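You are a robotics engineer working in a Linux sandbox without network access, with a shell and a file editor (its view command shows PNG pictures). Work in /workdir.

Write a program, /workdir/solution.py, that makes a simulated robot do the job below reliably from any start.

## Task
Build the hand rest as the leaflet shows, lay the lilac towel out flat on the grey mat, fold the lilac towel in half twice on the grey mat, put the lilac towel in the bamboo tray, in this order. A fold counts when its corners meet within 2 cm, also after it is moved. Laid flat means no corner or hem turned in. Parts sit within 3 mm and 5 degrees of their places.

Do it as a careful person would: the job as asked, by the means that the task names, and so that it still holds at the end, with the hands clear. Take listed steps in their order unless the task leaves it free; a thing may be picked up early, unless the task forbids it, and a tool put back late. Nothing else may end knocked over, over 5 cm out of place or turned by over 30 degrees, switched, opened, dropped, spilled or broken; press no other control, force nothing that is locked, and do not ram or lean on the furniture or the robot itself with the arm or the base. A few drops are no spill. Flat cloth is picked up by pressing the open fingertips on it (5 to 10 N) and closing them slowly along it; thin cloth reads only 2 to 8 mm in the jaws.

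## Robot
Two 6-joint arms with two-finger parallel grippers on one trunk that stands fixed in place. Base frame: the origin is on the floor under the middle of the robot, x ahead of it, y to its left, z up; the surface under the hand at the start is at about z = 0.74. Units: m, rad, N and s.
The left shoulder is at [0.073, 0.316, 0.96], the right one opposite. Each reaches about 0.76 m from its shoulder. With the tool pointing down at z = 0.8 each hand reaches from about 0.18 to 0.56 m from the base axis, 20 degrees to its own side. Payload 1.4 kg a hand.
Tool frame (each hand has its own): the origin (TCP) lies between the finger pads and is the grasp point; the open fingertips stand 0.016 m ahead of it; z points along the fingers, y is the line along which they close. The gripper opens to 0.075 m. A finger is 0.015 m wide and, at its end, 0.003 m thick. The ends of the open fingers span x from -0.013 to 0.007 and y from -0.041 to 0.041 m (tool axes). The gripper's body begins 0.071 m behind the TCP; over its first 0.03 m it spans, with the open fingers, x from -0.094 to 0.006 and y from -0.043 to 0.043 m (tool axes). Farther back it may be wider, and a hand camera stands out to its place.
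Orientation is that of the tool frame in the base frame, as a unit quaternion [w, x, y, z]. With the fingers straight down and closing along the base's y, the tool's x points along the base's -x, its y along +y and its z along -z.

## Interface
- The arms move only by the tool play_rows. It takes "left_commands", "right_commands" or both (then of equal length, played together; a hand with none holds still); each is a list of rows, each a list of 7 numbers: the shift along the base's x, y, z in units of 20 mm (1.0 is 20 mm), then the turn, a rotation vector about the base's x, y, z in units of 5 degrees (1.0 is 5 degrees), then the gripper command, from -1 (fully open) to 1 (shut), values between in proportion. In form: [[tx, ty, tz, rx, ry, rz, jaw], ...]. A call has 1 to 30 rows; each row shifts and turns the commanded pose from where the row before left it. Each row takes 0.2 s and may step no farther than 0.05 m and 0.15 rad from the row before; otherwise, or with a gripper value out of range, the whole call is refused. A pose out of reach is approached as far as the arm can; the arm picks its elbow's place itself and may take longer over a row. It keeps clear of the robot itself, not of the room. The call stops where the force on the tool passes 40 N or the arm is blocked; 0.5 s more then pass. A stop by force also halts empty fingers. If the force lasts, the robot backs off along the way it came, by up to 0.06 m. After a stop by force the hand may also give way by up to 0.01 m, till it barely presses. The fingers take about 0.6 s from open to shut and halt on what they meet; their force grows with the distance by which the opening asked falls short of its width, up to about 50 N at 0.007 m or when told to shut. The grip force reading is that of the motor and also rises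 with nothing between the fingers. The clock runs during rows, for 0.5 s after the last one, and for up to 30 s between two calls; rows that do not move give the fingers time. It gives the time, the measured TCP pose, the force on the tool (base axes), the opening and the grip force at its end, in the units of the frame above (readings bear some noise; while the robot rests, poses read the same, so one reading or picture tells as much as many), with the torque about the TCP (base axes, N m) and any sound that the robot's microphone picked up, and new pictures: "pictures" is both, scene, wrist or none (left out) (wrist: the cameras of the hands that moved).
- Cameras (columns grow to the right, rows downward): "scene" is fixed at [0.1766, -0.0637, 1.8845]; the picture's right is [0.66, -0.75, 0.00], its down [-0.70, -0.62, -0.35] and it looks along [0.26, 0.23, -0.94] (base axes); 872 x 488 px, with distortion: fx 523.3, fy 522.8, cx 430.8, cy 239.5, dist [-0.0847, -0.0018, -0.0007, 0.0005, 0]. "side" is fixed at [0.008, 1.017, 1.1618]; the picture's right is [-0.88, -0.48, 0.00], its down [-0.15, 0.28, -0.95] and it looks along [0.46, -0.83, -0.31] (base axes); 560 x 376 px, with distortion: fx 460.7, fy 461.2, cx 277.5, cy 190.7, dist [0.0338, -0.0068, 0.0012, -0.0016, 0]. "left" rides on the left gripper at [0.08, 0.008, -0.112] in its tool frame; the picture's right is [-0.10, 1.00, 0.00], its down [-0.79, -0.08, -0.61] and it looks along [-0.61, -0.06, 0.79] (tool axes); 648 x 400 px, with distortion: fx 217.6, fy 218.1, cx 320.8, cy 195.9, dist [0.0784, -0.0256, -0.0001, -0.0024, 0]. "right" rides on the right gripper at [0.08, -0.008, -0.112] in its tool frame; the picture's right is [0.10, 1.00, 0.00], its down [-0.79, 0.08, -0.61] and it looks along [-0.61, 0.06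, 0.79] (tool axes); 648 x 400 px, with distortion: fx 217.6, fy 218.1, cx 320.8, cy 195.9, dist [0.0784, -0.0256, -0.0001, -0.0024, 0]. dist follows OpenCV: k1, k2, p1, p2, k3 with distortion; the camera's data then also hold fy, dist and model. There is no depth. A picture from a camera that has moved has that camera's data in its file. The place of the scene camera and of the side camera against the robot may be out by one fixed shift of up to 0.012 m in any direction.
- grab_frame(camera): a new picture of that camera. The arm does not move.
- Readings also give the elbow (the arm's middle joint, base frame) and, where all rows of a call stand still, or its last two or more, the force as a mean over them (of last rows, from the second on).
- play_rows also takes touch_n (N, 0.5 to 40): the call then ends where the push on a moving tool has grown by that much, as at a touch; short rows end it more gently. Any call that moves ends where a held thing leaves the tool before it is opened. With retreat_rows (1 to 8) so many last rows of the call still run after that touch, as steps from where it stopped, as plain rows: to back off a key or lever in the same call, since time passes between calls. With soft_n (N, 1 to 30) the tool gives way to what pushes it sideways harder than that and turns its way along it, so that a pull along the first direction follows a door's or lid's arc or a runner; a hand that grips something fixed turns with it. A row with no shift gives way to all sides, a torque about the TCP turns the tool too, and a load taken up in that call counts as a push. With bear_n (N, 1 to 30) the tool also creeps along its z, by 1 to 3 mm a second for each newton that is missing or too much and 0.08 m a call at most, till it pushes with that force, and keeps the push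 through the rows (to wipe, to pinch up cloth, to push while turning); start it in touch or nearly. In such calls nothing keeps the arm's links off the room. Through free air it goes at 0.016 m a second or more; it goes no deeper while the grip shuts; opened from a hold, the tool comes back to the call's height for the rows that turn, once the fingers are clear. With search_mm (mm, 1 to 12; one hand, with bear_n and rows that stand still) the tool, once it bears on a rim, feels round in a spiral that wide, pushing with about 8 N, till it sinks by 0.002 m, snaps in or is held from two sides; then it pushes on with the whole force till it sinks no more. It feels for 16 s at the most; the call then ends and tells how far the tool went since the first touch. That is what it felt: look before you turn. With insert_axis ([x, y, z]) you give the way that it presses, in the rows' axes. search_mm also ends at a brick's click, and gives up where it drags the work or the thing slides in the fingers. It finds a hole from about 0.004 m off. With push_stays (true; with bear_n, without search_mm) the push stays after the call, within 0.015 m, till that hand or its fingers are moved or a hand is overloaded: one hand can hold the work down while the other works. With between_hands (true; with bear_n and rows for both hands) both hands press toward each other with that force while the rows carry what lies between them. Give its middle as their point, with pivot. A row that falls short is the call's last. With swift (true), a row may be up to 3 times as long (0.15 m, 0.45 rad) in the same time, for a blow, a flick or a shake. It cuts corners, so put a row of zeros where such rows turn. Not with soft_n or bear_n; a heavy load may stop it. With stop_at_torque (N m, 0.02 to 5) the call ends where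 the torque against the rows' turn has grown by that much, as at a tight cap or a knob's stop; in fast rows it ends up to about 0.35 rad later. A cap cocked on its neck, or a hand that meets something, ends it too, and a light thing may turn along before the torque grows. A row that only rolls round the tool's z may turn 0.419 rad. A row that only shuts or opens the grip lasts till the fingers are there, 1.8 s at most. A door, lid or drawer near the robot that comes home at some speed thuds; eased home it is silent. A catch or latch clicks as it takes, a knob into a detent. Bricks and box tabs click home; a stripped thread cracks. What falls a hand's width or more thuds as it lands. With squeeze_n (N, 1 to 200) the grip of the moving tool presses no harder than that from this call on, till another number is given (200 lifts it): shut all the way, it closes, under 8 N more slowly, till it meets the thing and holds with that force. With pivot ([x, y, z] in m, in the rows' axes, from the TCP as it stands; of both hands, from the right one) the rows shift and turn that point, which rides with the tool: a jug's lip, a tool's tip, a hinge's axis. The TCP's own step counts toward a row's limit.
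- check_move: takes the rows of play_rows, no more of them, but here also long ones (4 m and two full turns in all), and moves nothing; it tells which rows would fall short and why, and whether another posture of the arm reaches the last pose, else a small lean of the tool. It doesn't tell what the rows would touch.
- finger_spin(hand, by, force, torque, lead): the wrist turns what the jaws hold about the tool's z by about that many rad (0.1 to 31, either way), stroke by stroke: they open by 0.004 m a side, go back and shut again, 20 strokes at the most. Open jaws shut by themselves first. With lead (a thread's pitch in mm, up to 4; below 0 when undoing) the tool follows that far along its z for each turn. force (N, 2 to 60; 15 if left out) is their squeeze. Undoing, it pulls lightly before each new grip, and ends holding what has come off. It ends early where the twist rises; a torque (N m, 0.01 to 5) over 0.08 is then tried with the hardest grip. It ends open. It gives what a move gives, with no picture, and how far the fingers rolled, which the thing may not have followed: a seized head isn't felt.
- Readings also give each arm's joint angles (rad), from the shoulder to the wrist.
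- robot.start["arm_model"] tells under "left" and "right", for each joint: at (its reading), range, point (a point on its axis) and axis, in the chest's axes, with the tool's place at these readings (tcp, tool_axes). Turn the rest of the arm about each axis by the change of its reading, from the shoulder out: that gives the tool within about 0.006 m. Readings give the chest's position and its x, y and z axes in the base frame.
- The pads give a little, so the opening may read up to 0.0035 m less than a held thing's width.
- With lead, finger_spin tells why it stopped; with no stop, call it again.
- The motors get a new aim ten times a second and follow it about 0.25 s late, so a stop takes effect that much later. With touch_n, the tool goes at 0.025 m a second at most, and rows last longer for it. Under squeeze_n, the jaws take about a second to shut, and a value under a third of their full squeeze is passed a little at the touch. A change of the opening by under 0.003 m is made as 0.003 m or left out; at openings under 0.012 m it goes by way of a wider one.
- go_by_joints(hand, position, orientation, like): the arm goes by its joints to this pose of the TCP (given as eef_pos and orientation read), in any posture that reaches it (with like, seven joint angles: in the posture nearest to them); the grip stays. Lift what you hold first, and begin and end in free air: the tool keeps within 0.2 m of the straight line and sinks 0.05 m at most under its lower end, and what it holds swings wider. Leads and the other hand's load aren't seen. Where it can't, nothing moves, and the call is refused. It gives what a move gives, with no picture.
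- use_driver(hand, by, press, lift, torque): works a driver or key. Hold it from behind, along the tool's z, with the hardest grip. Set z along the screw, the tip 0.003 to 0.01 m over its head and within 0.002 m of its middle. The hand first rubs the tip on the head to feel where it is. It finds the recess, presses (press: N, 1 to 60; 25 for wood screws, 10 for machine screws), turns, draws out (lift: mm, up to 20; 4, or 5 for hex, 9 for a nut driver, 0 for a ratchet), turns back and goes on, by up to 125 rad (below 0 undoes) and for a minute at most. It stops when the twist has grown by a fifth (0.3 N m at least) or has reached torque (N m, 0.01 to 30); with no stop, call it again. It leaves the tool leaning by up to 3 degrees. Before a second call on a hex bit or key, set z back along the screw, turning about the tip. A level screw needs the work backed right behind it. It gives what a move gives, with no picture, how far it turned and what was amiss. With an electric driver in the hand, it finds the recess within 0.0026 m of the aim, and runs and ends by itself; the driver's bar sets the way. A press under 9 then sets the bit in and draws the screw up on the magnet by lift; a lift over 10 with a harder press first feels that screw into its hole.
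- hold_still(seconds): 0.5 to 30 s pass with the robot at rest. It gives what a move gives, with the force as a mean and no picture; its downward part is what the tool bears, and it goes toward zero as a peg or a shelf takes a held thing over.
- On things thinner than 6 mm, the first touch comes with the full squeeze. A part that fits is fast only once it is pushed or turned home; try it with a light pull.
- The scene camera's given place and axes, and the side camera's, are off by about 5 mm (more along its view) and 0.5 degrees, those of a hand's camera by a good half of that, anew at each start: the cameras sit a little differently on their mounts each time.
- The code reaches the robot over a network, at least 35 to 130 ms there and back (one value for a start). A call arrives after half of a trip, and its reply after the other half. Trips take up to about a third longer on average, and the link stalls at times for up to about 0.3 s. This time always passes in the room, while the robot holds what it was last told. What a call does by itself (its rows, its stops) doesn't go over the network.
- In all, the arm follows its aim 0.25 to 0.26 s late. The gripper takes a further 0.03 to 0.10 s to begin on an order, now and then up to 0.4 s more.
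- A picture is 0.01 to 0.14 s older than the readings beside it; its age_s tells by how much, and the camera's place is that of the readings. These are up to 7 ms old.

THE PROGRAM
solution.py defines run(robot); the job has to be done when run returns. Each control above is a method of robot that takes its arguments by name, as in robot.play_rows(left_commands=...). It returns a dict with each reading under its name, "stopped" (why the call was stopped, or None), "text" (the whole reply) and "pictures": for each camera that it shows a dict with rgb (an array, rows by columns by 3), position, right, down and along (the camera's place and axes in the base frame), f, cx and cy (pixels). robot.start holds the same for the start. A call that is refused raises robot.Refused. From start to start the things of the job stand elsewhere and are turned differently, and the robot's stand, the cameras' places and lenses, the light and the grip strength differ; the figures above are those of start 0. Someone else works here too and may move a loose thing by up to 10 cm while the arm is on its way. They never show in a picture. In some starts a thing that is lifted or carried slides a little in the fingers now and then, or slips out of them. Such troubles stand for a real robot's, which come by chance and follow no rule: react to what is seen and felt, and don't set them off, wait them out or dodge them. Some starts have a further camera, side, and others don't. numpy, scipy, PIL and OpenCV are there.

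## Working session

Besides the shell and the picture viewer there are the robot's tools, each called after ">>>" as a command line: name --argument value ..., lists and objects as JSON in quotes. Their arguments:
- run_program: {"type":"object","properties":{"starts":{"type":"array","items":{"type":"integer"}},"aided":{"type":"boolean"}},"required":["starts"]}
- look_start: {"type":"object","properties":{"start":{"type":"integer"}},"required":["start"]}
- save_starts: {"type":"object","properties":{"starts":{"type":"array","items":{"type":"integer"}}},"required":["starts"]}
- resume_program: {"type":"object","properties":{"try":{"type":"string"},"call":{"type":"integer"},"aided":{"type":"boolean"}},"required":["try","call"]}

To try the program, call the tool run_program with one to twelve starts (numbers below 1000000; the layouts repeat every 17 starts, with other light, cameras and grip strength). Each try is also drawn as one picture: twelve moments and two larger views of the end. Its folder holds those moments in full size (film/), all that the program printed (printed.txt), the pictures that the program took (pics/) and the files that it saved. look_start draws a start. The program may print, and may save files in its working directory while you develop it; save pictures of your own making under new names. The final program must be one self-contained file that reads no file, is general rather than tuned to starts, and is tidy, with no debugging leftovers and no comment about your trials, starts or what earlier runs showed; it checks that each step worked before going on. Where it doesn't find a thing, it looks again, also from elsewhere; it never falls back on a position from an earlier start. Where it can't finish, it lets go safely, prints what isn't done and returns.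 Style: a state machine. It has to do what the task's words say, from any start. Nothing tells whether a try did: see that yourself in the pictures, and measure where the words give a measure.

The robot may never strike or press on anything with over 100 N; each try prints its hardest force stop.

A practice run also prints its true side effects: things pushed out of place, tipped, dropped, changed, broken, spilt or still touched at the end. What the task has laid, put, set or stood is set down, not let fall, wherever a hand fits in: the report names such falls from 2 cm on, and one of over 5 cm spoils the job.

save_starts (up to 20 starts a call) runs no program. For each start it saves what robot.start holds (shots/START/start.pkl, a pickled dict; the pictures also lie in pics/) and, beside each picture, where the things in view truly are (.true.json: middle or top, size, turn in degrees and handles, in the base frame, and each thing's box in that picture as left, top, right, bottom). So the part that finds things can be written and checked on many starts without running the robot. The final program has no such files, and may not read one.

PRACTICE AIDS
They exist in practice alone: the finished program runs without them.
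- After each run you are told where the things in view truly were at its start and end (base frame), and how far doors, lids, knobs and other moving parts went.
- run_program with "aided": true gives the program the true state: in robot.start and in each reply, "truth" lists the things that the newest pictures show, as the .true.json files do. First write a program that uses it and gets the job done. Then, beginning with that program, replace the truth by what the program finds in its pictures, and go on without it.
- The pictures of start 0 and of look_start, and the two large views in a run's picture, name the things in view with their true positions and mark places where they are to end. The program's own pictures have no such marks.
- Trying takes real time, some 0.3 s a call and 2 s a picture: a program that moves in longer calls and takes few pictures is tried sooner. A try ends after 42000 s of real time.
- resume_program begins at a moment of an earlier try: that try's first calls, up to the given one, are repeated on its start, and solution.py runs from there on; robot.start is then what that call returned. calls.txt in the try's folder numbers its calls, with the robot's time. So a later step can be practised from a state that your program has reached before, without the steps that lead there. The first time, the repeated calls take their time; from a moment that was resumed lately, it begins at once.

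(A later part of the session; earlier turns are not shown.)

```bash
cd /workdir && cat src/00_head.py src/10_geom.py src/20_camera.py
```

```text
"""Builds the hand rest, spreads the towel on the mat, folds it twice and lays it in the tray."""

import collections
import functools
import itertools

import cv2
import numpy as np
from scipy import ndimage
from scipy.optimize import least_squares
from scipy.spatial.transform import Rotation

# Sizes of the things (m).
TABLE_Z = 0.740
MAT_Z = 0.741
MAT_SIZE = (0.400, 0.380)
TOWEL = 0.292
CLOTH_Z = 0.745
FOOT = np.array([0.190, 0.070, 0.018])
HOLES = np.array([[-0.07, 0.0, 0.009], [0.0, 0.0, 0.009], [0.07, 0.0, 0.009]])
HOLE_RADIUS, HOLE_DEPTH = 0.0115, 0.0105
POST = np.array([0.022, 0.022, 0.065])
POST_RADIUS, POST_LENGTH, POST_BEVEL = 0.0102, 0.065, 0.0003
CUSHION, SOCKET_DEPTH = np.array([0.204, 0.056, 0.040]), 0.009
PAD, PAD_ROUNDING = np.array([0.201, 0.055, 0.028]), 0.008
TRAY = np.array([0.210, 0.210, 0.024])

# The robot (m, rad).
SIDES = ("left", "right")
SIGN = {"left": 1.0, "right": -1.0}
SHOULDER = {side: np.array([0.06, 0.3 * SIGN[side], 0.96]) for side in SIDES}
SHOULDER_OFFSET, UPPER_ARM, FOREARM, FOREARM_BEND, WRIST = 0.02, 0.264, 0.2523, 0.2402, 0.0741
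WRIST_TO_TCP = np.array([0.0442, 0.0, 0.1662])
JOINT_LOW = np.array([-2.5, -1.53, 0.04, -1.535, -1.53, -2.055])
JOINT_HIGH = np.array([2.5, 2.05, 3.05, 1.535, 1.53, 2.055])
STAND = np.array([0.158, 0.46, 0.80])
TRAVEL_Z = 0.90
OPEN = 0.075
TIP = 0.016
X, Y, UP = np.eye(3)
BOX_CORNERS = np.array(list(itertools.product((-0.5, 0.5), repeat=3)))


class Trouble(Exception):
    """A step did not work out."""
# ---------------------------------------------------------------------------------------------
# Geometry and kinematics
# ---------------------------------------------------------------------------------------------

def norm(v):
    return float(np.linalg.norm(v))


def unit(v):
    v = np.asarray(v, float)
    return v / np.maximum(np.linalg.norm(v, axis=-1, keepdims=True), 1e-12)


def wrap(angle, period=2 * np.pi):
    return (angle + period / 2) % period - period / 2


def heading(v):
    return float(np.arctan2(v[1], v[0]))


def bearing(angle):
    return np.array([np.cos(angle), np.sin(angle), 0.0])


def at_height(point, z):
    return np.array([point[0], point[1], z])


def turn(vector):
    """The rotation matrix of a rotation vector."""
    return cv2.Rodrigues(np.asarray(vector, float))[0]


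def turn_between(start, end):
    """The rotation vector, in base axes, that takes one orientation to another."""
    return Rotation.from_matrix(end @ start.T).as_rotvec()


class Solid(collections.namedtuple("Solid", "middle axes")):
    """Where a rigid thing is: its middle, and its own axes as columns."""

    @classmethod
    def level(cls, middle, yaw=0.0):
        return cls(np.asarray(middle, float), turn(yaw * UP))

    @property
    def yaw(self):
        return heading(self.axes[:, 0])

    def points(self, own):
        return self.middle + np.asarray(own) @ self.axes.T

    def own(self, points):
        return (np.asarray(points) - self.middle) @ self.axes

    def carrying(self, other):
        """The place of something that is given in this thing's own frame."""
        return Solid(self.points(other.middle), self.axes @ other.axes)

    def relative(self, other):
        """The place of something in this thing's own frame."""
        return Solid(self.own(other.middle), self.axes.T @ other.axes)

    def nudged(self, change):
        return Solid(self.middle + change[:3], turn(change[3:6]) @ self.axes)

    def raised(self, height):
        return Solid(self.middle + height * UP, self.axes)

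    def spun(self, angle, axis=UP):
        """Turned about one of its own axes."""
        return Solid(self.middle, self.axes @ turn(angle * axis))

    def toward(self, other, share):
        return self.nudged(share * np.r_[other.middle - self.middle, turn_between(self.axes, other.axes)])


def tool_axes(yaw, tilt=0.0, toward=None):
    """Fingers down with the camera looking along yaw, then leant by tilt in the heading toward."""
    toward = yaw if toward is None else toward
    return turn(-tilt * bearing(toward + np.pi / 2)) @ turn(yaw * UP) @ turn(np.pi * Y)


def tool_yaw(axes):
    return wrap(heading(axes[:, 1]) - np.pi / 2)


def arm_frames(side, q):
    """A point on each joint's axis, the axes, and the tool's orientation."""
    base = turn(q[0] * UP)
    shoulder = SHOULDER[side] + SHOULDER_OFFSET * base[:, 0]
    elbow = shoulder + UPPER_ARM * base @ turn(q[1] * Y)[:, 2]
    pitch = elbow + FOREARM * base @ turn((q[1] + q[2] - FOREARM_BEND) * Y)[:, 2]
    hand = base @ turn((q[1] + q[2] + q[3]) * Y)
    wrist = pitch + WRIST * hand[:, 2]
    axes = hand @ turn(q[4] * X) @ turn(q[5] * UP)
    points = np.array([SHOULDER[side], shoulder, elbow, pitch, wrist, wrist])
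    return points, np.array([UP, base[:, 1], base[:, 1], base[:, 1], hand[:, 0], axes[:, 2]]), axes


def forward(side, q):
    points, _, axes = arm_frames(side, q)
    return points[5] + axes @ WRIST_TO_TCP, axes


def inverse(side, position, axes):
    """The joint angles for a tool pose, and the span from the shoulder to the wrist."""
    wrist = position - axes @ WRIST_TO_TCP - SHOULDER[side]
    base = heading(wrist)
    back = turn(-base * UP)
    wrist, local = back @ wrist, back @ axes
    swing = -np.arcsin(np.clip(local[1, 2], -1, 1))
    pitch = np.arctan2(local[0, 2], local[2, 2]) % (2 * np.pi)
    rest = (turn(pitch * Y) @ turn(swing * X)).T @ local
    out = wrist[0] - WRIST * np.sin(pitch) - SHOULDER_OFFSET
    high = wrist[2] - WRIST * np.cos(pitch)
    span = np.hypot(out, high)
    bend = np.arccos(np.clip((span ** 2 - UPPER_ARM ** 2 - FOREARM ** 2) / (2 * UPPER_ARM * FOREARM), -1, 1))
    lift = np.arctan2(out, high) - np.arctan2(FOREARM * np.sin(bend), UPPER_ARM + FOREARM * np.cos(bend))
    elbow = bend + FOREARM_BEND
    return np.array([base, lift, elbow, pitch - lift - elbow, swing, heading(rest[:, 0])]), span


def azimuth(side, point):
    return heading(np.asarray(point)[:2] - SHOULDER[side][:2])


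def gravity_torques(side, q):
    """Roughly what the arm's own weight loads each joint with (N m)."""
    points, axes, tool = arm_frames(side, q)
    masses = np.array([0.0, 1.2, 1.0, 0.45, 0.4, 0.7])
    centres = (points + np.roll(points, -1, 0)) / 2
    centres[5] = points[5] + 0.07 * tool[:, 2]
    moments = [(masses[j:, None] * (centres[j:] - points[j])).sum(0) for j in range(6)]
    return (np.cross(moments, -9.81 * UP) * axes).sum(1)


def rectangle(size, step):
    """Points round a centred rectangle, and their outward normals."""
    points, normals = [], []
    for axis, sign in itertools.product((0, 1), (1, -1)):
        normal, along, length = sign * np.eye(3)[axis], np.eye(3)[1 - axis], size[1 - axis]
        count = max(2, round(length / step))
        for t in (np.arange(count) + 0.5) / count - 0.5:
            points.append(normal * size[axis] / 2 + along * t * length)
            normals.append(normal)
    return np.array(points), np.array(normals)


def placed(points, pose):
    """Points of a thing's own frame in the base frame; pose is x, y, z and yaw."""
    return np.asarray(points) @ turn(pose[3] * UP).T + pose[:3]
# ---------------------------------------------------------------------------------------------
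# Pictures
# ---------------------------------------------------------------------------------------------

class View:
    """A picture with the place, axes and lens of the camera that took it."""

    def __init__(self, image, position, axes, lens, hidden=None, grey=None):
        self.image, self.position, self.axes, self.lens, self.grey = image, position, axes, lens, grey
        self.hidden = np.zeros(image.shape[:2], bool) if hidden is None else hidden

    @classmethod
    def of(cls, picture):
        left, _, right = np.linalg.svd(np.array([picture["right"], picture["down"], picture["along"]], float).T)
        matrix = np.array([[picture["f"], 0, picture["cx"]], [0, picture.get("fy", picture["f"]), picture["cy"]],
                           [0, 0, 1]], float)
        lens = matrix, np.array(picture.get("dist", np.zeros(5)), float)
        return cls(np.asarray(picture["rgb"], np.float32), np.array(picture["position"], float), left @ right, lens)

    def standing(self, position, axes):
        return View(self.image, position, axes, self.lens, self.hidden, self.grey)

    def nudged(self, change):
        """The same picture from a pose shifted and turned in the camera's own axes."""
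        return self.standing(self.position + self.axes @ change[:3], self.axes @ turn(change[3:6]))

    def pixels(self, points):
        local = (np.asarray(points, float) - self.position) @ self.axes
        depth = np.maximum(local[..., 2], 1e-3)
        x, y = local[..., 0] / depth, local[..., 1] / depth
        matrix, (k1, k2, p1, p2, k3) = self.lens
        r2 = np.minimum(x * x + y * y, 3.0)
        gain = 1 + r2 * (k1 + r2 * (k2 + r2 * k3))
        u = x * gain + 2 * p1 * x * y + p2 * (r2 + 2 * np.minimum(x * x, 3.0))
        v = y * gain + 2 * p2 * x * y + p1 * (r2 + 2 * np.minimum(y * y, 3.0))
        return np.stack([u * matrix[0, 0] + matrix[0, 2], v * matrix[1, 1] + matrix[1, 2]], -1)

    def rays(self, pixels):
        flat = cv2.undistortPointsIter(np.asarray(pixels, float).reshape(-1, 1, 2), *self.lens, None, None,
                                       (3, 30, 1e-6)).reshape(-1, 2)
        return unit(np.c_[flat, np.ones(len(flat))] @ self.axes.T)

    def on_level(self, pixels, z):
        rays = self.rays(pixels)
        return self.position + rays * ((z - self.position[2]) / np.minimum(rays[:, 2], -1e-3))[:, None]

    def shows(self, pixels, border=2):
        """Which of the pixels lie in the picture and not behind the robot."""
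        height, width = self.hidden.shape
        u, v = pixels[..., 0], pixels[..., 1]
        inside = (u >= border) & (u <= width - 1 - border) & (v >= border) & (v <= height - 1 - border)
        return inside & ~self.hidden[np.clip(v, 0, height - 1).astype(int), np.clip(u, 0, width - 1).astype(int)]


def sample(image, pixels):
    """The image's values at these (column, row) places."""
    if image.ndim == 3:
        return np.stack([sample(image[..., c], pixels) for c in range(image.shape[2])], -1)
    return ndimage.map_coordinates(image, [pixels[..., 1], pixels[..., 0]], order=1, mode="nearest")


def blur(image, sigma):
    return cv2.GaussianBlur(np.asarray(image, np.float32), (0, 0), sigma)


def disc(radius):
    size = 2 * int(round(radius)) + 1
    return cv2.getStructuringElement(cv2.MORPH_ELLIPSE, (size, size))


def grown(mask, radius):
    """The mask widened, or for a negative radius narrowed, by so many cells."""
    change = cv2.dilate if radius > 0 else cv2.erode
    return change(mask.astype(np.uint8), disc(abs(radius))) > 0


def largest(mask):
    """The mask's largest connected patch."""
    labels, count = ndimage.label(mask)
    return labels == 1 + np.bincount(labels.ravel())[1:].argmax() if count else mask


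def outline_in(view, points, outward, along):
    """The pixels of an outline's points and its outward normals there."""
    pixels = view.pixels(points)
    tangent = unit(view.pixels(points + 1e-4 * along) - pixels)
    normals = np.stack([tangent[..., 1], -tangent[..., 0]], -1)
    out = view.pixels(points + 1e-4 * outward) - pixels
    return pixels, normals * np.where((normals * out).sum(-1) < 0, -1.0, 1.0)[..., None]


def steepest_rise(signal, pixels, normals, reach):
    """Where along each normal the signal rises most steeply, and by how much a pixel."""
    steps = np.arange(-reach - 1.5, reach + 1.6, 0.5)
    profile = sample(signal, pixels[:, None] + normals[:, None] * steps[:, None])
    slope = (profile[:, 4:] - profile[:, :-4]) / 2
    best = 1 + np.argmax(slope[:, 1:-1], 1)
    before, peak, after = (slope[np.arange(len(slope)), best + k] for k in (-1, 0, 1))
    is_peak = (peak >= before) & (peak >= after)
    shift = steps[best + 2] + 0.25 * np.clip((before - after) / np.minimum(before - 2 * peak + after, -1e-9), -1, 1)
    return pixels + normals * shift[:, None], np.where(is_peak, peak, 0.0)


def fit_outlines(outlines, guess, spread, reaches, least_rise):
    """Fits parameters so that a model's outlines fall on rising edges.

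    outlines(parameters) lists (view, signal, points, outward, along) for each part of the outline.
    Gives the parameters and the share of the visible outline that lies on an edge."""
    guess, spread = np.asarray(guess, float), np.asarray(spread, float)
    change, share = np.zeros(len(guess)), 0.0
    for reach in reaches:
        found, shown = [], 0
        for view, signal, points, outward, along in outlines(guess + change * spread):
            pixels, normals = outline_in(view, points, outward, along)
            edges, rise = steepest_rise(signal, pixels, normals, reach)
            seen = view.shows(pixels)
            shown += seen.sum()
            keep = seen & view.shows(edges) & (rise > least_rise)
            found.append((keep, edges[keep], normals[keep]))

        def misses(x):
            return np.concatenate([((part[0].pixels(part[2][keep]) - edges) * normals).sum(1)
                                   for part, (keep, edges, normals) in zip(outlines(guess + x * spread), found)])

        scale = max(0.4, reach / 5)
        change = least_squares(lambda x: np.r_[softened(misses(x), scale), 0.7 * x], change, max_nfev=12).x
        share = np.sum(np.abs(misses(change)) < 1.2) / max(shown, 20)
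    return guess + change * spread, share


def softened(misses, scale):
    """Residuals whose squares grow slowly beyond the scale, so that strays weigh little."""
    return np.sign(misses) * scale * np.sqrt(np.log1p((misses / scale) ** 2))
```

```bash
cd /workdir && cat src/30_rig.py src/40_calib.py
```

```text
# ---------------------------------------------------------------------------------------------
# The arms
# ---------------------------------------------------------------------------------------------

# Edges of the open left gripper as its camera sees them (tool frame, mm), clockwise in the picture.
GRIPPER_EDGES = 1e-3 * np.array([
    [-35.0, -61.9, -62.1, 6.4, -62.4, -61.8], [6.4, -60.1, -51.0, 6.2, -45.5, -15.3],
    [6.0, -44.3, -10.6, 5.9, -40.8, 9.2], [-10.5, -37.6, 9.4, -58.4, -37.5, -60.5],
    [-1.8, -17.8, -70.3, -1.8, -0.5, -70.3], [6.1, 7.3, -64.0, 6.1, 24.1, -63.9],
    [-42.8, 37.6, -37.8, -10.7, 37.5, 13.2], [5.8, 40.7, 7.7, 5.7, 44.2, -11.2],
    [5.8, 45.7, -15.8, 5.6, 58.8, -46.7], [6.3, 61.9, -68.9, -24.8, 62.4, -68.6]]).reshape(-1, 2, 3)
# Corners of a finger from its pad outward, and of the gripper's body (tool frame).
FINGER = 1e-3 * np.array([[6, 0, 16], [-10, 0, 16], [6, 3, 16], [-10, 3, 16], [6, 24, -51], [6, 25, -69],
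                          [6, 0, -69], [-70, 0, -69], [-70, 25, -69]])
GRIPPER_BODY = 1e-3 * np.array(list(itertools.product((7, -94), (-45, 45), (-63, -105, -160))))

# How far an arm may be from its readings: joint zeros, base shift, base tilt, two link lengths, sag.
ARM_SPREAD = np.r_[np.radians([0.8, 1.5, 1.5, 2.5, 1.5, 2.5]), 0.015, 0.015, 0.004, np.radians([0.8, 1.0]),
                   0.0025, 0.0025, np.radians([0.02, 0.04, 0.15, 0.2])]
SAG = np.radians([0.0, 0.03, 0.04, 0.5, 0.7, 0.0])
MOUNT_SPREAD = np.array([0.003, 0.003, 0.006, 0.005, 0.005, 0.005])


@functools.cache
def hand_shape(opening):
    """Points on the outside of the fingers, the gripper's body and the camera (tool frame)."""
    fingers = [[x, side * (opening / 2 + out * (0.003 + 0.022 * up)), TIP - 0.085 * up]
               for up in np.linspace(0, 1, 7) for x in np.linspace(-0.011 - 0.058 * up, 0.007, 2 + round(4 * up))
               for side in (-1, 1) for out in (0, 1)]
    body = itertools.product(np.linspace(-0.094, 0.006, 6), np.linspace(-0.065, 0.065, 7), [-0.071])
    camera = itertools.product((0.065, 0.098), (-0.02, 0.02), (-0.1, -0.125))
    return np.vstack([fingers, list(body), list(camera)])


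def read_pose(reply, side):
    w, x, y, z = reply[side + "_orientation"]
    return np.array(reply[side + "_eef_pos"], float), Rotation.from_quat([x, y, z, w]).as_matrix()


class Posture:
    """A tool pose as the motors read it; tells where things on the hand truly are."""

    def __init__(self, side, position, axes):
        self.side = side
        self.q = inverse(side, position, axes)[0]
        self.load = gravity_torques(side, self.q)
        self.read = forward(side, self.q)

    def truly(self, errors, position, axes):
        q = self.q + errors[:6] + self.load * (SAG + np.r_[0.0, errors[13:17], 0.0])
        points, _, tool = arm_frames(self.side, q)
        tcp = points[5] + tool @ WRIST_TO_TCP + errors[11:13] @ unit(np.diff(points[1:4], axis=0))
        tilt = turn([errors[9], errors[10], 0.0])
        tcp = SHOULDER[self.side] + errors[6:9] + tilt @ (tcp - SHOULDER[self.side])
        change = tilt @ tool @ self.read[1].T
        return tcp + change @ (position - self.read[0]), change @ axes


class Hand:
    """One arm: its calibration and its latest readings, as true poses."""

    def __init__(self, rig, side):
        self.rig, self.side = rig, side
        self.errors = np.zeros(len(ARM_SPREAD))
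        self.mount = np.zeros(6)
        self.opening = OPEN

    def true_pose(self, position, axes):
        return Posture(self.side, position, axes).truly(self.errors, position, axes)

    def read_for(self, position, axes):
        """The reading at which the tool truly has this pose."""
        guess = position, axes
        for _ in range(3):
            there = self.true_pose(*guess)
            guess = guess[0] + position - there[0], axes @ there[1].T @ guess[1]
        return guess

    @property
    def pose(self):
        return Solid(*self.true_pose(*read_pose(self.rig.reply, self.side)))

    @property
    def position(self):
        return self.pose[0]

    @property
    def axes(self):
        return self.pose[1]

    @property
    def fingertips(self):
        position, axes = self.pose
        return position + TIP * axes[:, 2]

    @property
    def width(self):
        return float(self.rig.reply[self.side + "_width"])

    @property
    def force(self):
        reply = self.rig.reply
        return np.array(reply.get(self.side + "_mean force", reply[self.side + "_force"]), float)

    def reaches(self, position, axes, margin=0.1):
        """Whether the arm gets to this pose within its joints' ranges and clear of the robot's own stand."""
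        position = position - self.errors[6:9]
        q, span = inverse(self.side, position, axes)
        q -= self.errors[:6]
        if span > 0.502 or np.any(q < JOINT_LOW + margin) or np.any(q > JOINT_HIGH - margin):
            return False
        points = position + hand_shape(0.05) @ axes.T
        in_stand = np.all(np.c_[points[:, 0], np.abs(points[:, 1]), points[:, 2]] < STAND, axis=1)
        return not in_stand.any() and np.linalg.norm((points - SHOULDER[self.side])[:, :2], axis=1).min() > 0.075

    def least_tilt(self, points, yaw, least=0.0, most=1.3, toward=None):
        """How far the tool must lean, outward if not told otherwise, to reach all the points; None if it can't."""
        points = np.atleast_2d(points)
        toward = azimuth(self.side, points.mean(0)) if toward is None else toward
        for tilt in np.arange(least, most + 1e-6, 0.025):
            if all(self.reaches(point, tool_axes(yaw, tilt, toward)) for point in points):
                return tilt
        return None

    def route(self, points, yaws, least=0.0):
        """Poses at the points, each leaning outward as far as it and its neighbours need."""
        yaws = np.broadcast_to(yaws, len(points))
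        tilts = [self.least_tilt(point, yaw, least) for point, yaw in zip(points, yaws)]
        if None in tilts:
            raise Trouble("the way is out of reach")
        tilts = ndimage.maximum_filter1d(tilts, 3)
        return [(point, tool_axes(yaw, tilt, azimuth(self.side, point))) for point, yaw, tilt in zip(points, yaws, tilts)]

    def corrected(self, view, reply):
        """A picture of this hand's camera with its true pose, and with the gripper blanked out."""
        position, axes = read_pose(reply, self.side)
        view = view.nudged(self.mount)
        hidden = np.zeros(view.hidden.shape, np.uint8)
        finger = FINGER + reply[self.side + "_width"] / 2 * Y
        for part in (finger, finger * [1, -1, 1], GRIPPER_BODY):
            pixels = np.clip(view.pixels(position + part @ axes.T), -2000, 2000)
            cv2.fillConvexPoly(hidden, cv2.convexHull(pixels.round().astype(np.int32)), 1)
        view = view.standing(*Posture(self.side, position, axes).truly(self.errors, view.position, view.axes))
        view.hidden = grown(hidden, 3)
        return view

    def look(self):
        return self.corrected(self.rig.grab(self.side), self.rig.reply)

    def move(self, position, axes=None, **options):
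        """Goes there in a straight line."""
        return self.rig.follow({self.side: [(position, self.axes if axes is None else axes)]}, **options)

    def shift(self, step, **options):
        return self.move(self.position + step, **options)

    def settle(self, position, axes, within=0.0008):
        """Goes there and takes up what the soft joints leave over."""
        for _ in range(4):
            stopped = self.move(position, axes, speed=0.12, rest=1)
            if stopped or norm(self.position - position) < within:
                return stopped
        return None

    def travel(self, position, axes):
        """Goes there by way of a height at which the hand clears everything on the table."""
        route = []
        for point, there in ((self.position, self.axes), (position, axes)):
            high = at_height(point, max(point[2], TRAVEL_Z))
            while not self.reaches(high, there, 0.03) and norm((high - SHOULDER[self.side])[:2]) > 0.4:
                high = high - 0.01 * bearing(azimuth(self.side, high))
            route += self.swing(high, there, route[-1]) if route else [(high, there)]
        if self.rig.follow({self.side: route + [(position, axes)]}):
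            raise Trouble("the %s hand was stopped on its way" % self.side)

    def swing(self, position, axes, start=None):
        """The way there that turns each joint evenly."""
        start, end = inverse(self.side, *(start or self.pose))[0], inverse(self.side, position, axes)[0]
        count = 1 + int(np.abs(end - start).max() / 0.25)
        return [forward(self.side, start + (end - start) * k / count) for k in range(1, count)] + [(position, axes)]

    def grip(self, opening, rows=1, **options):
        """Takes the jaws to this opening over so many rows."""
        steps = np.linspace(max(self.opening, self.width) if opening < self.opening else self.width, opening, rows + 1)
        self.opening = opening
        return self.rig.play({self.side: [row_for(0 * X, 0 * X, w) for w in steps[1:]]}, **options)


def row_for(shift, spin, opening):
    """One row of play_rows from a shift (m), a rotation vector (rad) and the jaws' opening (m)."""
    return np.r_[shift / 0.02, spin / np.radians(5), np.clip(1 - 2 * opening / OPEN, -1, 1)].tolist()


class Rig:
    """The robot, moved and seen through its calibration."""

    def __init__(self, robot):
        self.robot, self.reply = robot, robot.start
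        self.hands = {side: Hand(self, side) for side in SIDES}
        self.left, self.right = self.hands["left"], self.hands["right"]
        self.scene_change = np.zeros(6)
        self.greys = {}

    def grab(self, camera):
        view = View.of(self.robot.grab_frame(camera=camera)["pictures"][camera])
        view.grey = self.greys.get(camera)
        return view

    def scene(self):
        return self.grab("scene").nudged(self.scene_change)

    def play(self, rows, **options):
        """Plays rows for one hand or both; gives the reason if that stopped early."""
        count = len(next(iter(rows.values())))
        size = int(np.ceil(count / np.ceil(count / 30)))
        for first in range(0, count, size):
            part = {side + "_commands": some[first:first + size] for side, some in rows.items()}
            self.reply = self.robot.play_rows(**part, **options)
            if self.reply["stopped"]:
                return self.reply["stopped"]
            if "out of reach" in self.reply["text"]:
                return "out of reach"
        return None

    def follow(self, routes, speed=0.22, rest=0, **options):
        """Moves the hands together through their lists of poses, then rests for some rows."""
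        legs = max(len(route) for route in routes.values())
        now = {side: read_pose(self.reply, side) for side in routes}
        rows = {side: [] for side in routes}
        for leg in range(legs):
            steps = {}
            for side, route in routes.items():
                goal = self.hands[side].read_for(*route[min(leg, len(route) - 1)])
                steps[side] = goal[0] - now[side][0], turn_between(now[side][1], goal[1])
                now[side] = goal
            count = 1 + int(max(max(norm(shift) / (0.2 * speed), norm(spin) / 0.14) for shift, spin in steps.values()))
            for side, (shift, spin) in steps.items():
                rows[side] += [row_for(shift / count, spin / count, self.hands[side].opening)] * count
        for side in routes:
            rows[side] += [row_for(0 * X, 0 * X, self.hands[side].opening)] * rest
        return self.play(rows, **options)

    def park(self, *hands):
        """Swings the hands up and out to their sides, clear of the table and of the scene camera's view."""
        routes = {}
        for hand in hands or self.hands.values():
            sign = SIGN[hand.side]
            routes[hand.side] = hand.swing(np.array([0.13, 0.58 * sign, 0.98]), tool_axes(1.3 * sign))
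        self.follow(routes)
# ---------------------------------------------------------------------------------------------
# Calibration on the mat
# ---------------------------------------------------------------------------------------------

# Where a hand looks at the mat from: offset from its middle (for the left hand), yaw and tilt.
MAT_VIEWS = [(-0.08, 0.10, 0.24, 0.0, -0.3), (-0.08, -0.05, 0.12, -0.9, 0.0), (-0.12, 0.0, 0.20, -1.4, -0.2),
             (0.05, 0.12, 0.12, 0.0, 0.1), (0.05, 0.0, 0.14, 0.3, 0.45), (-0.05, 0.05, 0.12, 1.0, 0.0),
             (0.0, 0.15, 0.20, 1.4, -0.1), (-0.05, 0.15, 0.11, -0.4, -0.3)]
SCENE_SPREAD = np.array([0.008, 0.008, 0.015, 0.009, 0.009, 0.009])


class Chart:
    """A level patch of the base frame as a grid of cells; columns run along x, rows along y."""

    def __init__(self, low, high, cell):
        self.low, self.cell = np.array(low[:2], float), cell
        columns, rows = np.ceil((np.array(high[:2]) - self.low) / cell).astype(int)
        self.shape = rows, columns
        self.points = self.low + cell * np.stack(np.meshgrid(np.arange(columns), np.arange(rows)), -1)

    @classmethod
    def around(cls, middle, half, cell):
        return cls(np.asarray(middle)[:2] - half, np.asarray(middle)[:2] + half, cell)

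    def cells(self, points):
        return (np.asarray(points)[..., :2] - self.low) / self.cell

    def place(self, cells):
        return self.low + self.cell * np.asarray(cells, float)

    def under(self, points):
        """The cells within the convex hull of the points."""
        hull = cv2.convexHull(self.cells(points).round().astype(np.int32))
        return cv2.fillConvexPoly(np.zeros(self.shape, np.uint8), hull, 1) > 0

    def drawn(self, view, z, image=None):
        """The picture laid onto this patch at height z, and which cells it shows."""
        pixels = view.pixels(np.dstack([self.points, np.full(self.shape, z)])).astype(np.float32)
        image = view.image if image is None else image.astype(np.float32)
        drawn = cv2.remap(image, pixels[..., 0], pixels[..., 1], cv2.INTER_LINEAR, borderMode=cv2.BORDER_REPLICATE)
        return drawn, view.shows(pixels)

    def best_rectangle(self, signal, size, band, yaws):
        """Where the signal is highest just inside such a rectangle against just outside: score, place, yaw."""
        reach = int(norm(size[:2]) / 2 / self.cell + band / self.cell) + 2
        grid = self.cell * np.stack(np.meshgrid(*[np.arange(-reach, reach + 1)] * 2), -1)
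        best = -np.inf, None, None
        for yaw in yaws:
            beyond = (np.abs(grid @ turn(yaw * UP)[:2, :2]) - np.array(size[:2]) / 2).max(-1)
            inner, outer = (beyond < 0) & (beyond > -band), (beyond > 0) & (beyond < band)
            kernel = (inner / inner.sum() - outer / outer.sum()).astype(np.float32)
            score = cv2.filter2D(signal.astype(np.float32), -1, kernel, borderType=cv2.BORDER_REPLICATE)
            cell = np.unravel_index(np.argmax(score), score.shape)
            best = max(best, (float(score[cell]), self.points[cell], float(yaw)), key=lambda found: found[0])
        return best


def warmth(image):
    return (image[..., 0] - image[..., 2]) / (image[..., 0] + image[..., 2] + 10)


def mat_signal(view):
    """Rises from the grey mat to the wooden table."""
    image = blur(view.image, 1.0)
    return (image[..., 0] - image[..., 2]) / np.median(image[~view.hidden])


def flat_outline(size, pose, step):
    """Points, outward normals and tangents of a level rectangle."""
    points, outward = rectangle(size, step)
    outward = outward @ turn(pose[3] * UP).T
    return placed(points, pose), outward, np.cross(UP, outward)


def find_mat(view):
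    """The mat's pose in a scene picture and the camera's correction that goes with it, or None."""
    chart = Chart((0.05, -0.6), (0.95, 0.6), 0.005)
    image, _ = chart.drawn(view, MAT_Z, blur(view.image, 1.0))
    cool = -np.clip(warmth(image), -0.15, 0.3)
    _, middle, yaw = chart.best_rectangle(cool, MAT_SIZE, 0.02, np.radians(np.arange(-44, 46, 2)))
    signal = mat_signal(view)
    pose, _ = fit_outlines(lambda x: [(view, signal, *flat_outline(MAT_SIZE, x, 0.005))],
                           [*middle, MAT_Z, yaw], [0.02, 0.02, 1e-6, 0.05], (6, 4), 0.03)
    outline = flat_outline(MAT_SIZE, pose, 0.005)
    change, share = fit_outlines(lambda x: [(view.nudged(x), signal, *outline)], np.zeros(6), SCENE_SPREAD,
                                 (4, 2), 0.03)
    return (pose, change) if share > 0.55 else None


def fit_mount(side, shots):
    """How the hand's camera sits off its mount, from the gripper's outline in its pictures."""
    poses = [(read_pose(reply, side), view) for view, reply in shots]
    position = np.mean([axes.T @ (view.position - tcp) for (tcp, axes), view in poses], 0)
    axes = Rotation.from_matrix([axes.T @ view.axes for (_, axes), view in poses]).mean().as_matrix()
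    view = shots[0][0].standing(position, axes)
    signal = blur(np.log(10 + np.percentile([shot.image.mean(2) for shot, _ in shots], 75, axis=0)), 0.7)
    mirror = np.array([1.0, SIGN[side], 1.0])
    points = np.linspace(GRIPPER_EDGES[:, 0], GRIPPER_EDGES[:, 1], 12, axis=1).reshape(-1, 3) * mirror
    along = np.repeat(unit(GRIPPER_EDGES[:, 1] - GRIPPER_EDGES[:, 0]), 12, 0) * mirror
    outward = SIGN[side] * unit(np.cross(along, points - position))
    fits = [fit_outlines(lambda x: [(view.nudged(x), signal, points, outward, along)], [0, 0, depth, 0, 0, 0],
                         MOUNT_SPREAD, (20, 12, 8, 4, 2), 0.03) for depth in (0.0, -0.007, 0.007)]
    first = max(fits, key=lambda fit: fit[1])[0]
    return fit_outlines(lambda x: [(view.nudged(x), signal, points, outward, along)], first * [1, 1, 1, 0, 0, 0],
                        MOUNT_SPREAD, (4, 2), 0.03)


def mat_border(view, mat):
    """Pixels on edges that have the mat's grey on one side and the table's wood on the other."""
    inside = view.pixels(placed(np.dstack(np.meshgrid(*[np.linspace(-0.14, 0.14, 15)] * 2, 0.0)).reshape(-1, 3), mat))
    inside = inside[view.shows(inside)]
    if len(inside) < 10:
        return np.zeros((0, 2))
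    image = blur(view.image, 1.0)
    image /= np.median(sample(image, inside), 0) + 1
    signal = image[..., 0] - image[..., 2]
    slope = np.dstack([cv2.Sobel(signal, -1, 1, 0), cv2.Sobel(signal, -1, 0, 1)]) / 8
    pixels = np.argwhere(np.linalg.norm(slope, axis=2) > 0.05)[:, ::-1]
    normals = unit(slope[pixels[:, 1], pixels[:, 0]])
    edges, rise = steepest_rise(signal, pixels, normals, 1)
    grey, wood = sample(image, edges - 4 * normals), sample(image, edges + 4 * normals)
    keep = (rise > 0) & (np.linalg.norm(edges - pixels, axis=1) < 0.5) & view.shows(edges, 5)
    keep &= (np.abs(np.log(grey.mean(1) + 1e-3)) < 0.4) & (np.ptp(grey, axis=1) < 0.15 * grey.mean(1))
    keep &= (wood[:, 0] > 1.4 * wood[:, 2]) & (2 * wood[:, 1] > 0.97 * (wood[:, 0] + wood[:, 2]))
    keep &= wood.mean(1) > 1.05 * grey.mean(1)
    local = (view.on_level(edges, MAT_Z) - mat[:3]) @ turn(mat[3] * UP)
    keep &= np.abs((np.abs(local[:, :2]) - np.array(MAT_SIZE) / 2).max(1)) < 0.08
    return edges[keep]


def fit_arm(hand, shots, mat):
    """The arm's errors that put the mat's border where it belongs in all of its pictures, and the share that fits."""
    corners = placed(np.array([[1, 1, 0], [-1, 1, 0], [-1, -1, 0], [1, -1, 0]]) * [*MAT_SIZE, 0] / 2, mat)
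    parts = []
    for raw, reply in shots:
        border = mat_border(hand.corrected(raw, reply), mat)
        if len(border) > 30:
            view = raw.nudged(hand.mount)
            rays = view.rays(border[np.linspace(0, len(border) - 1, 150).astype(int)]) @ view.axes
            parts.append((Posture(hand.side, *read_pose(reply, hand.side)), view, rays))
    if len(parts) < 4:
        return hand.errors, 0.0

    def misses(x):
        out = []
        for posture, view, rays in parts:
            position, axes = posture.truly(x * ARM_SPREAD, view.position, view.axes)
            planes = unit(np.cross(corners - position, np.roll(corners, -1, 0) - position))
            out.append((rays @ axes.T @ planes.T).max(1) * view.lens[0][0, 0])
        return np.concatenate(out)

    x = hand.errors / ARM_SPREAD
    for scale in (12, 4, 1.5, 0.7):
        x = least_squares(lambda x: np.r_[softened(misses(x), scale), 1.5 * x], x, max_nfev=12).x
    return x * ARM_SPREAD, float(np.mean(np.abs(misses(x)) < 1.5))
```

```bash
cd /workdir && cat src/45_parts_sight.py src/50_towel_sight.py
```

```text
# ---------------------------------------------------------------------------------------------
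# Seeing the parts of the hand rest
# ---------------------------------------------------------------------------------------------

def mat_colour(views, mat):
    """The colour that the grey mat has for one camera."""
    grid = placed(np.dstack(np.meshgrid(*[np.linspace(-0.16, 0.16, 21)] * 2, 0.0)).reshape(-1, 3), mat)
    pixels = [view.pixels(grid) for view in views]
    return np.median(np.vstack([sample(view.image, p[view.shows(p)]) for view, p in zip(views, pixels)]), 0)


def tints(view, sigma=1.0):
    """Log red over green, log blue over green and log brightness, all against the mat's colour."""
    logs = np.log(blur(view.image, sigma) / view.grey + 0.03)
    return np.dstack([logs[..., 0] - logs[..., 1], logs[..., 2] - logs[..., 1], logs.mean(2)])


def ramp(values, low, high):
    return np.clip((values - low) / (high - low), 0.0, 1.0).astype(np.float32)


def colours(view):
    """How white, black, gold, pink and wooden each pixel is, from 0 to 1."""
    red, blue, bright = np.moveaxis(tints(view, 0.8), 2, 0)
    return {"white": ramp(blue - red, -0.42, -0.25) * ramp(bright, 0.1, 0.35) * ramp(red, 0.25, 0.15),
            "black": ramp(bright, -0.2, -1.0),
            "gold": ramp(-blue - red, 0.27, 0.45) * ramp(-blue, 0.5, 0.7),
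            "pink": ramp(red + blue, 0.05, 0.35) * ramp(red - blue, 0.15, 0.3),
            "wood": ramp(np.abs(red - 0.19), 0.14, 0.09) * ramp(np.abs(blue + 0.37), 0.21, 0.15)}


def box_outline(view, solid, size, rounding):
    """The outline of a box seen from above: upper edges, but lower ones under the sides that show."""
    points, outward = rectangle(size[:2] - 3 * rounding * np.ones(2), 0.004)
    camera, along = solid.own(view.position), np.cross(UP, outward)
    points = points + 0.5 * rounding * outward
    shows = ((camera - points) * outward).sum(1) > rounding
    points[:, 2] = np.where(shows, -size[2] / 2, size[2] / 2 - rounding)
    across = unit(np.cross(along, camera - points))
    points += rounding * np.where(shows[:, None], outward, across)
    return solid.points(points), across @ solid.axes.T, along @ solid.axes.T


def arc(angles):
    return np.stack([np.cos(angles), np.sin(angles), 0 * angles], -1)


def rim_outline(view, foot, hole):
    """The side of a hole's rim that is toward the camera."""
    outward = arc(heading(foot.own(view.position) - hole) + np.linspace(-1.2, 1.2, 16))
    return foot.points(hole + HOLE_RADIUS * outward), outward @ foot.axes.T, np.cross(UP, outward) @ foot.axes.T


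def post_outline(view, post):
    """The outline of a post, which is long along its own z: two sides and two round ends."""
    camera = post.own(view.position)
    toward, side = heading(camera), np.arccos(min(1.0, POST_RADIUS / norm(camera[:2])))
    outward = arc(np.repeat([toward - side, toward + side], 14))
    points = [POST_RADIUS * outward + np.tile(np.linspace(-0.45, 0.45, 14), 2)[:, None] * POST_LENGTH * UP]
    parts = [(outward, np.tile(UP, (28, 1)))]
    for end in (-1, 1):
        cap_shows = end * camera[2] > POST_LENGTH / 2
        outward = arc(toward + np.pi * cap_shows + np.linspace(-1.2, 1.2, 14))
        points.append((POST_RADIUS - POST_BEVEL) * outward + end * (POST_LENGTH / 2 - POST_BEVEL) * UP)
        parts.append((outward + end * UP, np.cross(UP, outward)))
    return (post.points(np.vstack(points)), *(np.vstack(part) @ post.axes.T for part in zip(*parts)))


ON_TABLE = np.array([0.006, 0.006, 0.0007, 0.003, 0.003, 0.05])
IN_HAND = np.array([0.005, 0.005, 0.004, 0.04, 0.04, 0.04])


def fit_solid(outlines, guess, spread, reaches, least_rise):
    change, share = fit_outlines(lambda x: outlines(guess.nudged(x)), np.zeros(6), spread, reaches, least_rise)
    return guess.nudged(change), share


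def fit_foot(view, guess, spread=ON_TABLE, reaches=(9, 4, 2)):
    blue = blur(view.image[..., 2], 0.8) / view.grey[2]
    return fit_solid(lambda foot: [(view, -blue, *box_outline(view, foot, FOOT, 0.0006))]
                     + [(view, blue, *rim_outline(view, foot, hole)) for hole in HOLES], guess, spread, reaches, 0.04)


def fit_post(view, guess, spread=ON_TABLE, reaches=(9, 4, 2)):
    signal = (blur(view.image, 0.8) / view.grey) @ np.float32([-0.3, 0.0, 1.0])
    return fit_solid(lambda post: [(view, signal, *post_outline(view, post))], guess, spread, reaches, 0.025)


def fit_cushion(view, guess, spread=ON_TABLE, reaches=(9, 4, 2)):
    tint = tints(view, 0.9)
    signal = -tint[..., 0] - tint[..., 1]

    def outlines(cushion):
        pad = Solid(cushion.points((CUSHION[2] - PAD[2]) / 2 * UP), cushion.axes)
        return [(view, signal, *box_outline(view, pad, PAD, PAD_ROUNDING))]

    return fit_solid(outlines, guess, spread, reaches, 0.03)


def silhouette(view, points):
    """The pixels that a convex thing with these outer points covers."""
    mask = np.zeros(view.hidden.shape, np.uint8)
    hull = cv2.convexHull(np.clip(16 * view.pixels(points), -3e4, 3e4).round().astype(np.int32))
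    return cv2.fillConvexPoly(mask, hull, 1, cv2.LINE_8, 4) > 0


def post_pixels(view, post):
    ring = POST_RADIUS * arc(np.linspace(0, 2 * np.pi, 16, endpoint=False))
    return silhouette(view, post.points(np.vstack([ring + end * POST_LENGTH / 2 * UP for end in (-1, 1)])))


def box_pixels(view, solid, size):
    return silhouette(view, solid.points(BOX_CORNERS * size))


def seated_post(foot, hole):
    return Solid(foot.points(hole + (POST_LENGTH / 2 - HOLE_DEPTH) * UP), foot.axes)


def seated_cushion(foot):
    return Solid(foot.points((FOOT[2] / 2 - HOLE_DEPTH + POST_LENGTH - SOCKET_DEPTH + CUSHION[2] / 2) * UP), foot.axes)


def standing_post(place):
    return Solid.level(at_height(place, TABLE_Z + POST_LENGTH / 2))


def lying_post(place, yaw):
    return Solid(at_height(place, TABLE_Z + POST[0] / 2), turn(yaw * UP) @ turn(np.pi / 2 * Y))


def stands(post):
    return abs(post.axes[2, 2]) > 0.9


def post_guesses(view, chart, gold):
    """The likeliest standing post and the likeliest lying post for this much gold in the picture."""
    levels = [chart.drawn(view, TABLE_Z + z, gold)[0] for z in np.linspace(0.005, POST_LENGTH - 0.003, 7)]
    column = blur(np.mean(levels, 0), 0.006 / chart.cell)
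    _, middle, yaw = chart.best_rectangle(chart.drawn(view, TABLE_Z + POST[0] / 2, gold)[0], POST[:0:-1], 0.009,
                                          np.arange(0, np.pi, np.pi / 18))
    return standing_post(chart.points.reshape(-1, 2)[column.argmax()]), lying_post(middle, yaw)


def post_near(view, place, others):
    """The post at about this place as a hand's camera sees it, standing or lying; None if there is none."""
    gold = colours(view)["gold"] * ~view.hidden
    for other in others:
        gold *= ~post_pixels(view, other)
    fits = [fit_post(view, guess) for guess in post_guesses(view, Chart.around(place, 0.06, 0.002), gold)]
    post, share = max(fits, key=lambda fit: fit[1] + gold[post_pixels(view, fit[0])].sum() / (gold.sum() + 1))
    inside = post_pixels(view, post) & ~view.hidden
    return post if share > 0.5 and inside.any() and gold[inside].mean() > 0.5 else None


class Bench:
    """The table and the hand rest's parts as the scene camera shows them."""

    def __init__(self, view, mat):
        self.view, self.mat, self.colours = view, mat, colours(view)
        self.chart = Chart(mat[:2] + [-0.3, -0.25], mat[:2] + [0.245, 0.75], 0.003)
        self.find_table()
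        self.cushion = self.find_cushion()
        self.foot = self.find_foot()
        self.filled = [self.foot is not None and self.is_filled(hole) for hole in HOLES]
        self.posts = self.find_posts()

    def drawn(self, colour, z):
        return self.chart.drawn(self.view, z, self.colours[colour])[0]

    def find_table(self):
        local = (self.chart.points - self.mat[:2]) @ turn(self.mat[3] * UP)[:2, :2]
        self.off_mat = np.linalg.norm(np.maximum(np.abs(local) - np.array(MAT_SIZE) / 2, 0), axis=2)
        self.bare = (self.drawn("wood", TABLE_Z) > 0.5) | (self.off_mat < 0.008)
        self.bare = grown(grown(self.bare, 1), -1) & self.chart.drawn(self.view, TABLE_Z)[1]
        self.table = grown(self.chart.under(self.chart.points[largest(grown(self.bare, -4))]), 4)

    def find_cushion(self):
        pink = self.drawn("pink", TABLE_Z + CUSHION[2] - PAD[2] / 2)
        score, middle, yaw = self.chart.best_rectangle(pink, PAD, 0.02, np.arange(0, np.pi, 0.06))
        if score < 0.45:
            return None
        guess = Solid.level(at_height(middle, TABLE_Z + CUSHION[2] / 2), yaw)
        return fit_cushion(self.view, guess, ON_TABLE, (4, 2))[0]

    def find_foot(self):
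        z = TABLE_Z + FOOT[2]
        white = self.drawn("white", z)
        solid = np.maximum(white, ndimage.binary_fill_holes(white > 0.5))
        score, middle, yaw = self.chart.best_rectangle(solid, FOOT, 0.02, np.arange(0, np.pi, 0.06))
        if score < 0.55:
            return None
        return fit_foot(self.view, Solid.level(at_height(middle, TABLE_Z + FOOT[2] / 2), yaw), ON_TABLE, (4, 2))[0]

    def is_filled(self, hole):
        post = seated_post(self.foot, hole)
        shaft = self.view.pixels(post.points(np.linspace(-0.015, 0.03, 8)[:, None] * UP))
        floor = self.view.pixels(self.foot.points(hole))
        return bool(sample(self.colours["white"], shaft).mean() < 0.3
                    and sample(self.colours["gold"], shaft).mean() > 0.25
                    and sample(self.colours["black"], floor[None])[0] < 0.9)

    def find_posts(self):
        """The posts that are not in the foot."""
        gold, posts = self.colours["gold"].copy(), []
        for post in self.seated():
            gold *= ~grown(post_pixels(self.view, post), 2)
        if self.cushion:
            gold *= ~grown(box_pixels(self.view, self.cushion, CUSHION), 2)
        edge = cv2.convexHull(self.chart.points[self.table].astype(np.float32))[:, 0]
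        gold *= silhouette(self.view, [at_height(point, TABLE_Z + z) for point in edge for z in (0.0, 0.03)])
        for _ in range(len(HOLES) - sum(self.filled)):
            guesses = post_guesses(self.view, self.chart, gold)
            masks = [post_pixels(self.view, post) for post in guesses]
            scores = [gold[mask].sum() / (mask.sum() + gold[grown(mask, 6) & ~mask].sum()) for mask in masks]
            post = guesses[int(scores[1] > scores[0] + 0.05)]
            if max(scores) > 0.25:
                posts.append(post)
                gold *= ~grown(post_pixels(self.view, post), 2)
        return posts

    def seated(self):
        return [seated_post(self.foot, hole) for hole, filled in zip(HOLES, self.filled) if filled]

    def obstacles(self, *without):
        """The parts as boxes, but for these."""
        boxes = [(self.foot, FOOT), (self.cushion, CUSHION)] + [(post, POST) for post in self.posts + self.seated()]
        return [(solid, size) for solid, size in boxes if solid and not any(solid is other for other in without)]

    def room(self, *gone):
        """How far each cell is from the table's edge and from everything on it but these boxes."""
        free = self.bare.copy()
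        for solid, size in gone:
            free |= self.chart.drawn(self.view, TABLE_Z, grown(box_pixels(self.view, solid, size), 3))[0] > 0.5
        for solid, size in self.obstacles(*[solid for solid, _ in gone]):
            free &= ~self.chart.under(solid.points(BOX_CORNERS * size))
        return self.chart.cell * ndimage.distance_transform_edt(np.pad(self.table & free, 1))[1:-1, 1:-1]
# ---------------------------------------------------------------------------------------------
# Seeing the towel
# ---------------------------------------------------------------------------------------------

Corner = collections.namedtuple("Corner", "tip inward angle score place")


class Outline:
    """The towel's outline on the table, run through anticlockwise in even steps."""

    STEP = 0.002

    def __init__(self, chart, mask, unknown, z):
        contour = max(cv2.findContours(mask.astype(np.uint8), cv2.RETR_EXTERNAL, cv2.CHAIN_APPROX_NONE)[0], key=len)
        cells = contour[::-1 if cv2.contourArea(contour, True) < 0 else 1, 0]
        points = ndimage.gaussian_filter1d(chart.place(cells), 1.5, axis=0, mode="wrap")
        run = np.r_[0.0, np.cumsum(np.linalg.norm(np.diff(points, axis=0), axis=1))]
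        even = np.arange(0, run[-1], self.STEP)
        self.points = np.stack([np.interp(even, run, points[:, 0]), np.interp(even, run, points[:, 1]),
                                np.full(len(even), z)], 1)
        self.seen = np.interp(even, run, grown(unknown, 3)[cells[:, 1], cells[:, 0]]) == 0
        self.area = cv2.contourArea(self.points[:, :2].astype(np.float32))
        self.middle = at_height(chart.points[mask].mean(0), z)

    @classmethod
    def find(cls, view, chart, z=CLOTH_Z):
        """The largest lilac patch in this part of the picture, or None."""
        tint = tints(view)
        drawn, shown = chart.drawn(view, z, np.dstack([tint[..., :2].min(2), tint[..., 0] - tint[..., 1], tint[..., 2]]))
        lilac, reddish, bright = np.moveaxis(drawn, 2, 0)
        likely = shown & (lilac > 0.1) & (reddish < 0.25) & (bright > -0.5)
        core = largest(grown(likely, -0.004 / chart.cell))
        if core.sum() * chart.cell ** 2 < 6e-4:
            return None
        mask = shown & (lilac > 0.55 * np.median(lilac[core])) & (reddish < 0.3)
        mask &= bright > np.median(bright[core]) - 1.0
        mask = grown(grown(ndimage.binary_fill_holes(mask), -1), 1)
        labels = ndimage.label(mask)[0]
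        unknown = ~shown
        unknown[[0, -1]] = unknown[:, [0, -1]] = True
        return cls(chart, labels == np.bincount(labels[core]).argmax(), unknown, z)

    def stretch(self, first, last):
        return np.arange(first, last) % len(self.points)

    def corner_at(self, index, span):
        """How the outline would be read as two straight hems that meet here."""
        lines, crooked = [], 0.0
        for sign in (1, -1):
            some = (index + sign * np.arange(3, round(span / self.STEP))) % len(self.points)
            some = some[np.cumprod(self.seen[some]) > 0]
            if len(some) < 7:
                return None
            middle = self.points[some].mean(0)
            _, spread, axes = np.linalg.svd(self.points[some] - middle, full_matrices=False)
            lines.append((middle, axes[0] * np.sign(axes[0] @ (middle - self.points[index]))))
            crooked += spread[1] / np.sqrt(len(some))
        (ahead, onward), (behind, backward) = lines
        angle = np.arctan2(np.cross(onward, backward)[2], onward @ backward)
        if not 0.5 < angle < 2.4:
            return None
        tip = ahead + onward * np.cross(behind - ahead, backward)[2] / np.cross(onward, backward)[2]
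        blunt = np.linalg.norm(self.points - tip, axis=1).min()
        misfit = ((angle - np.pi / 2) / 0.4) ** 2 + (blunt / 0.008) ** 2 + (crooked / 0.002) ** 2
        inward = unit(onward + backward)
        return Corner(tip + inward * max(0.0, blunt - 0.003), inward, angle, 1 / (1 + misfit), index)

    def corners(self, span=0.04):
        """The pointed places of the outline in their order, each scored as a corner of the cloth."""
        ahead, behind = (unit(np.roll(self.points, shift, 0) - self.points) for shift in (-7, 7))
        bend = np.pi - np.arctan2(np.cross(ahead, behind)[:, 2], (ahead * behind).sum(1)) % (2 * np.pi)
        peaks = np.flatnonzero((bend == ndimage.maximum_filter1d(bend, 21, mode="wrap")) & (bend > 0.55) & self.seen)
        return [corner for corner in (self.corner_at(index, span) for index in peaks) if corner]

    def between(self, first, second):
        """The length of the outline from one corner on to another."""
        return (second.place - first.place) % len(self.points) * self.STEP
```

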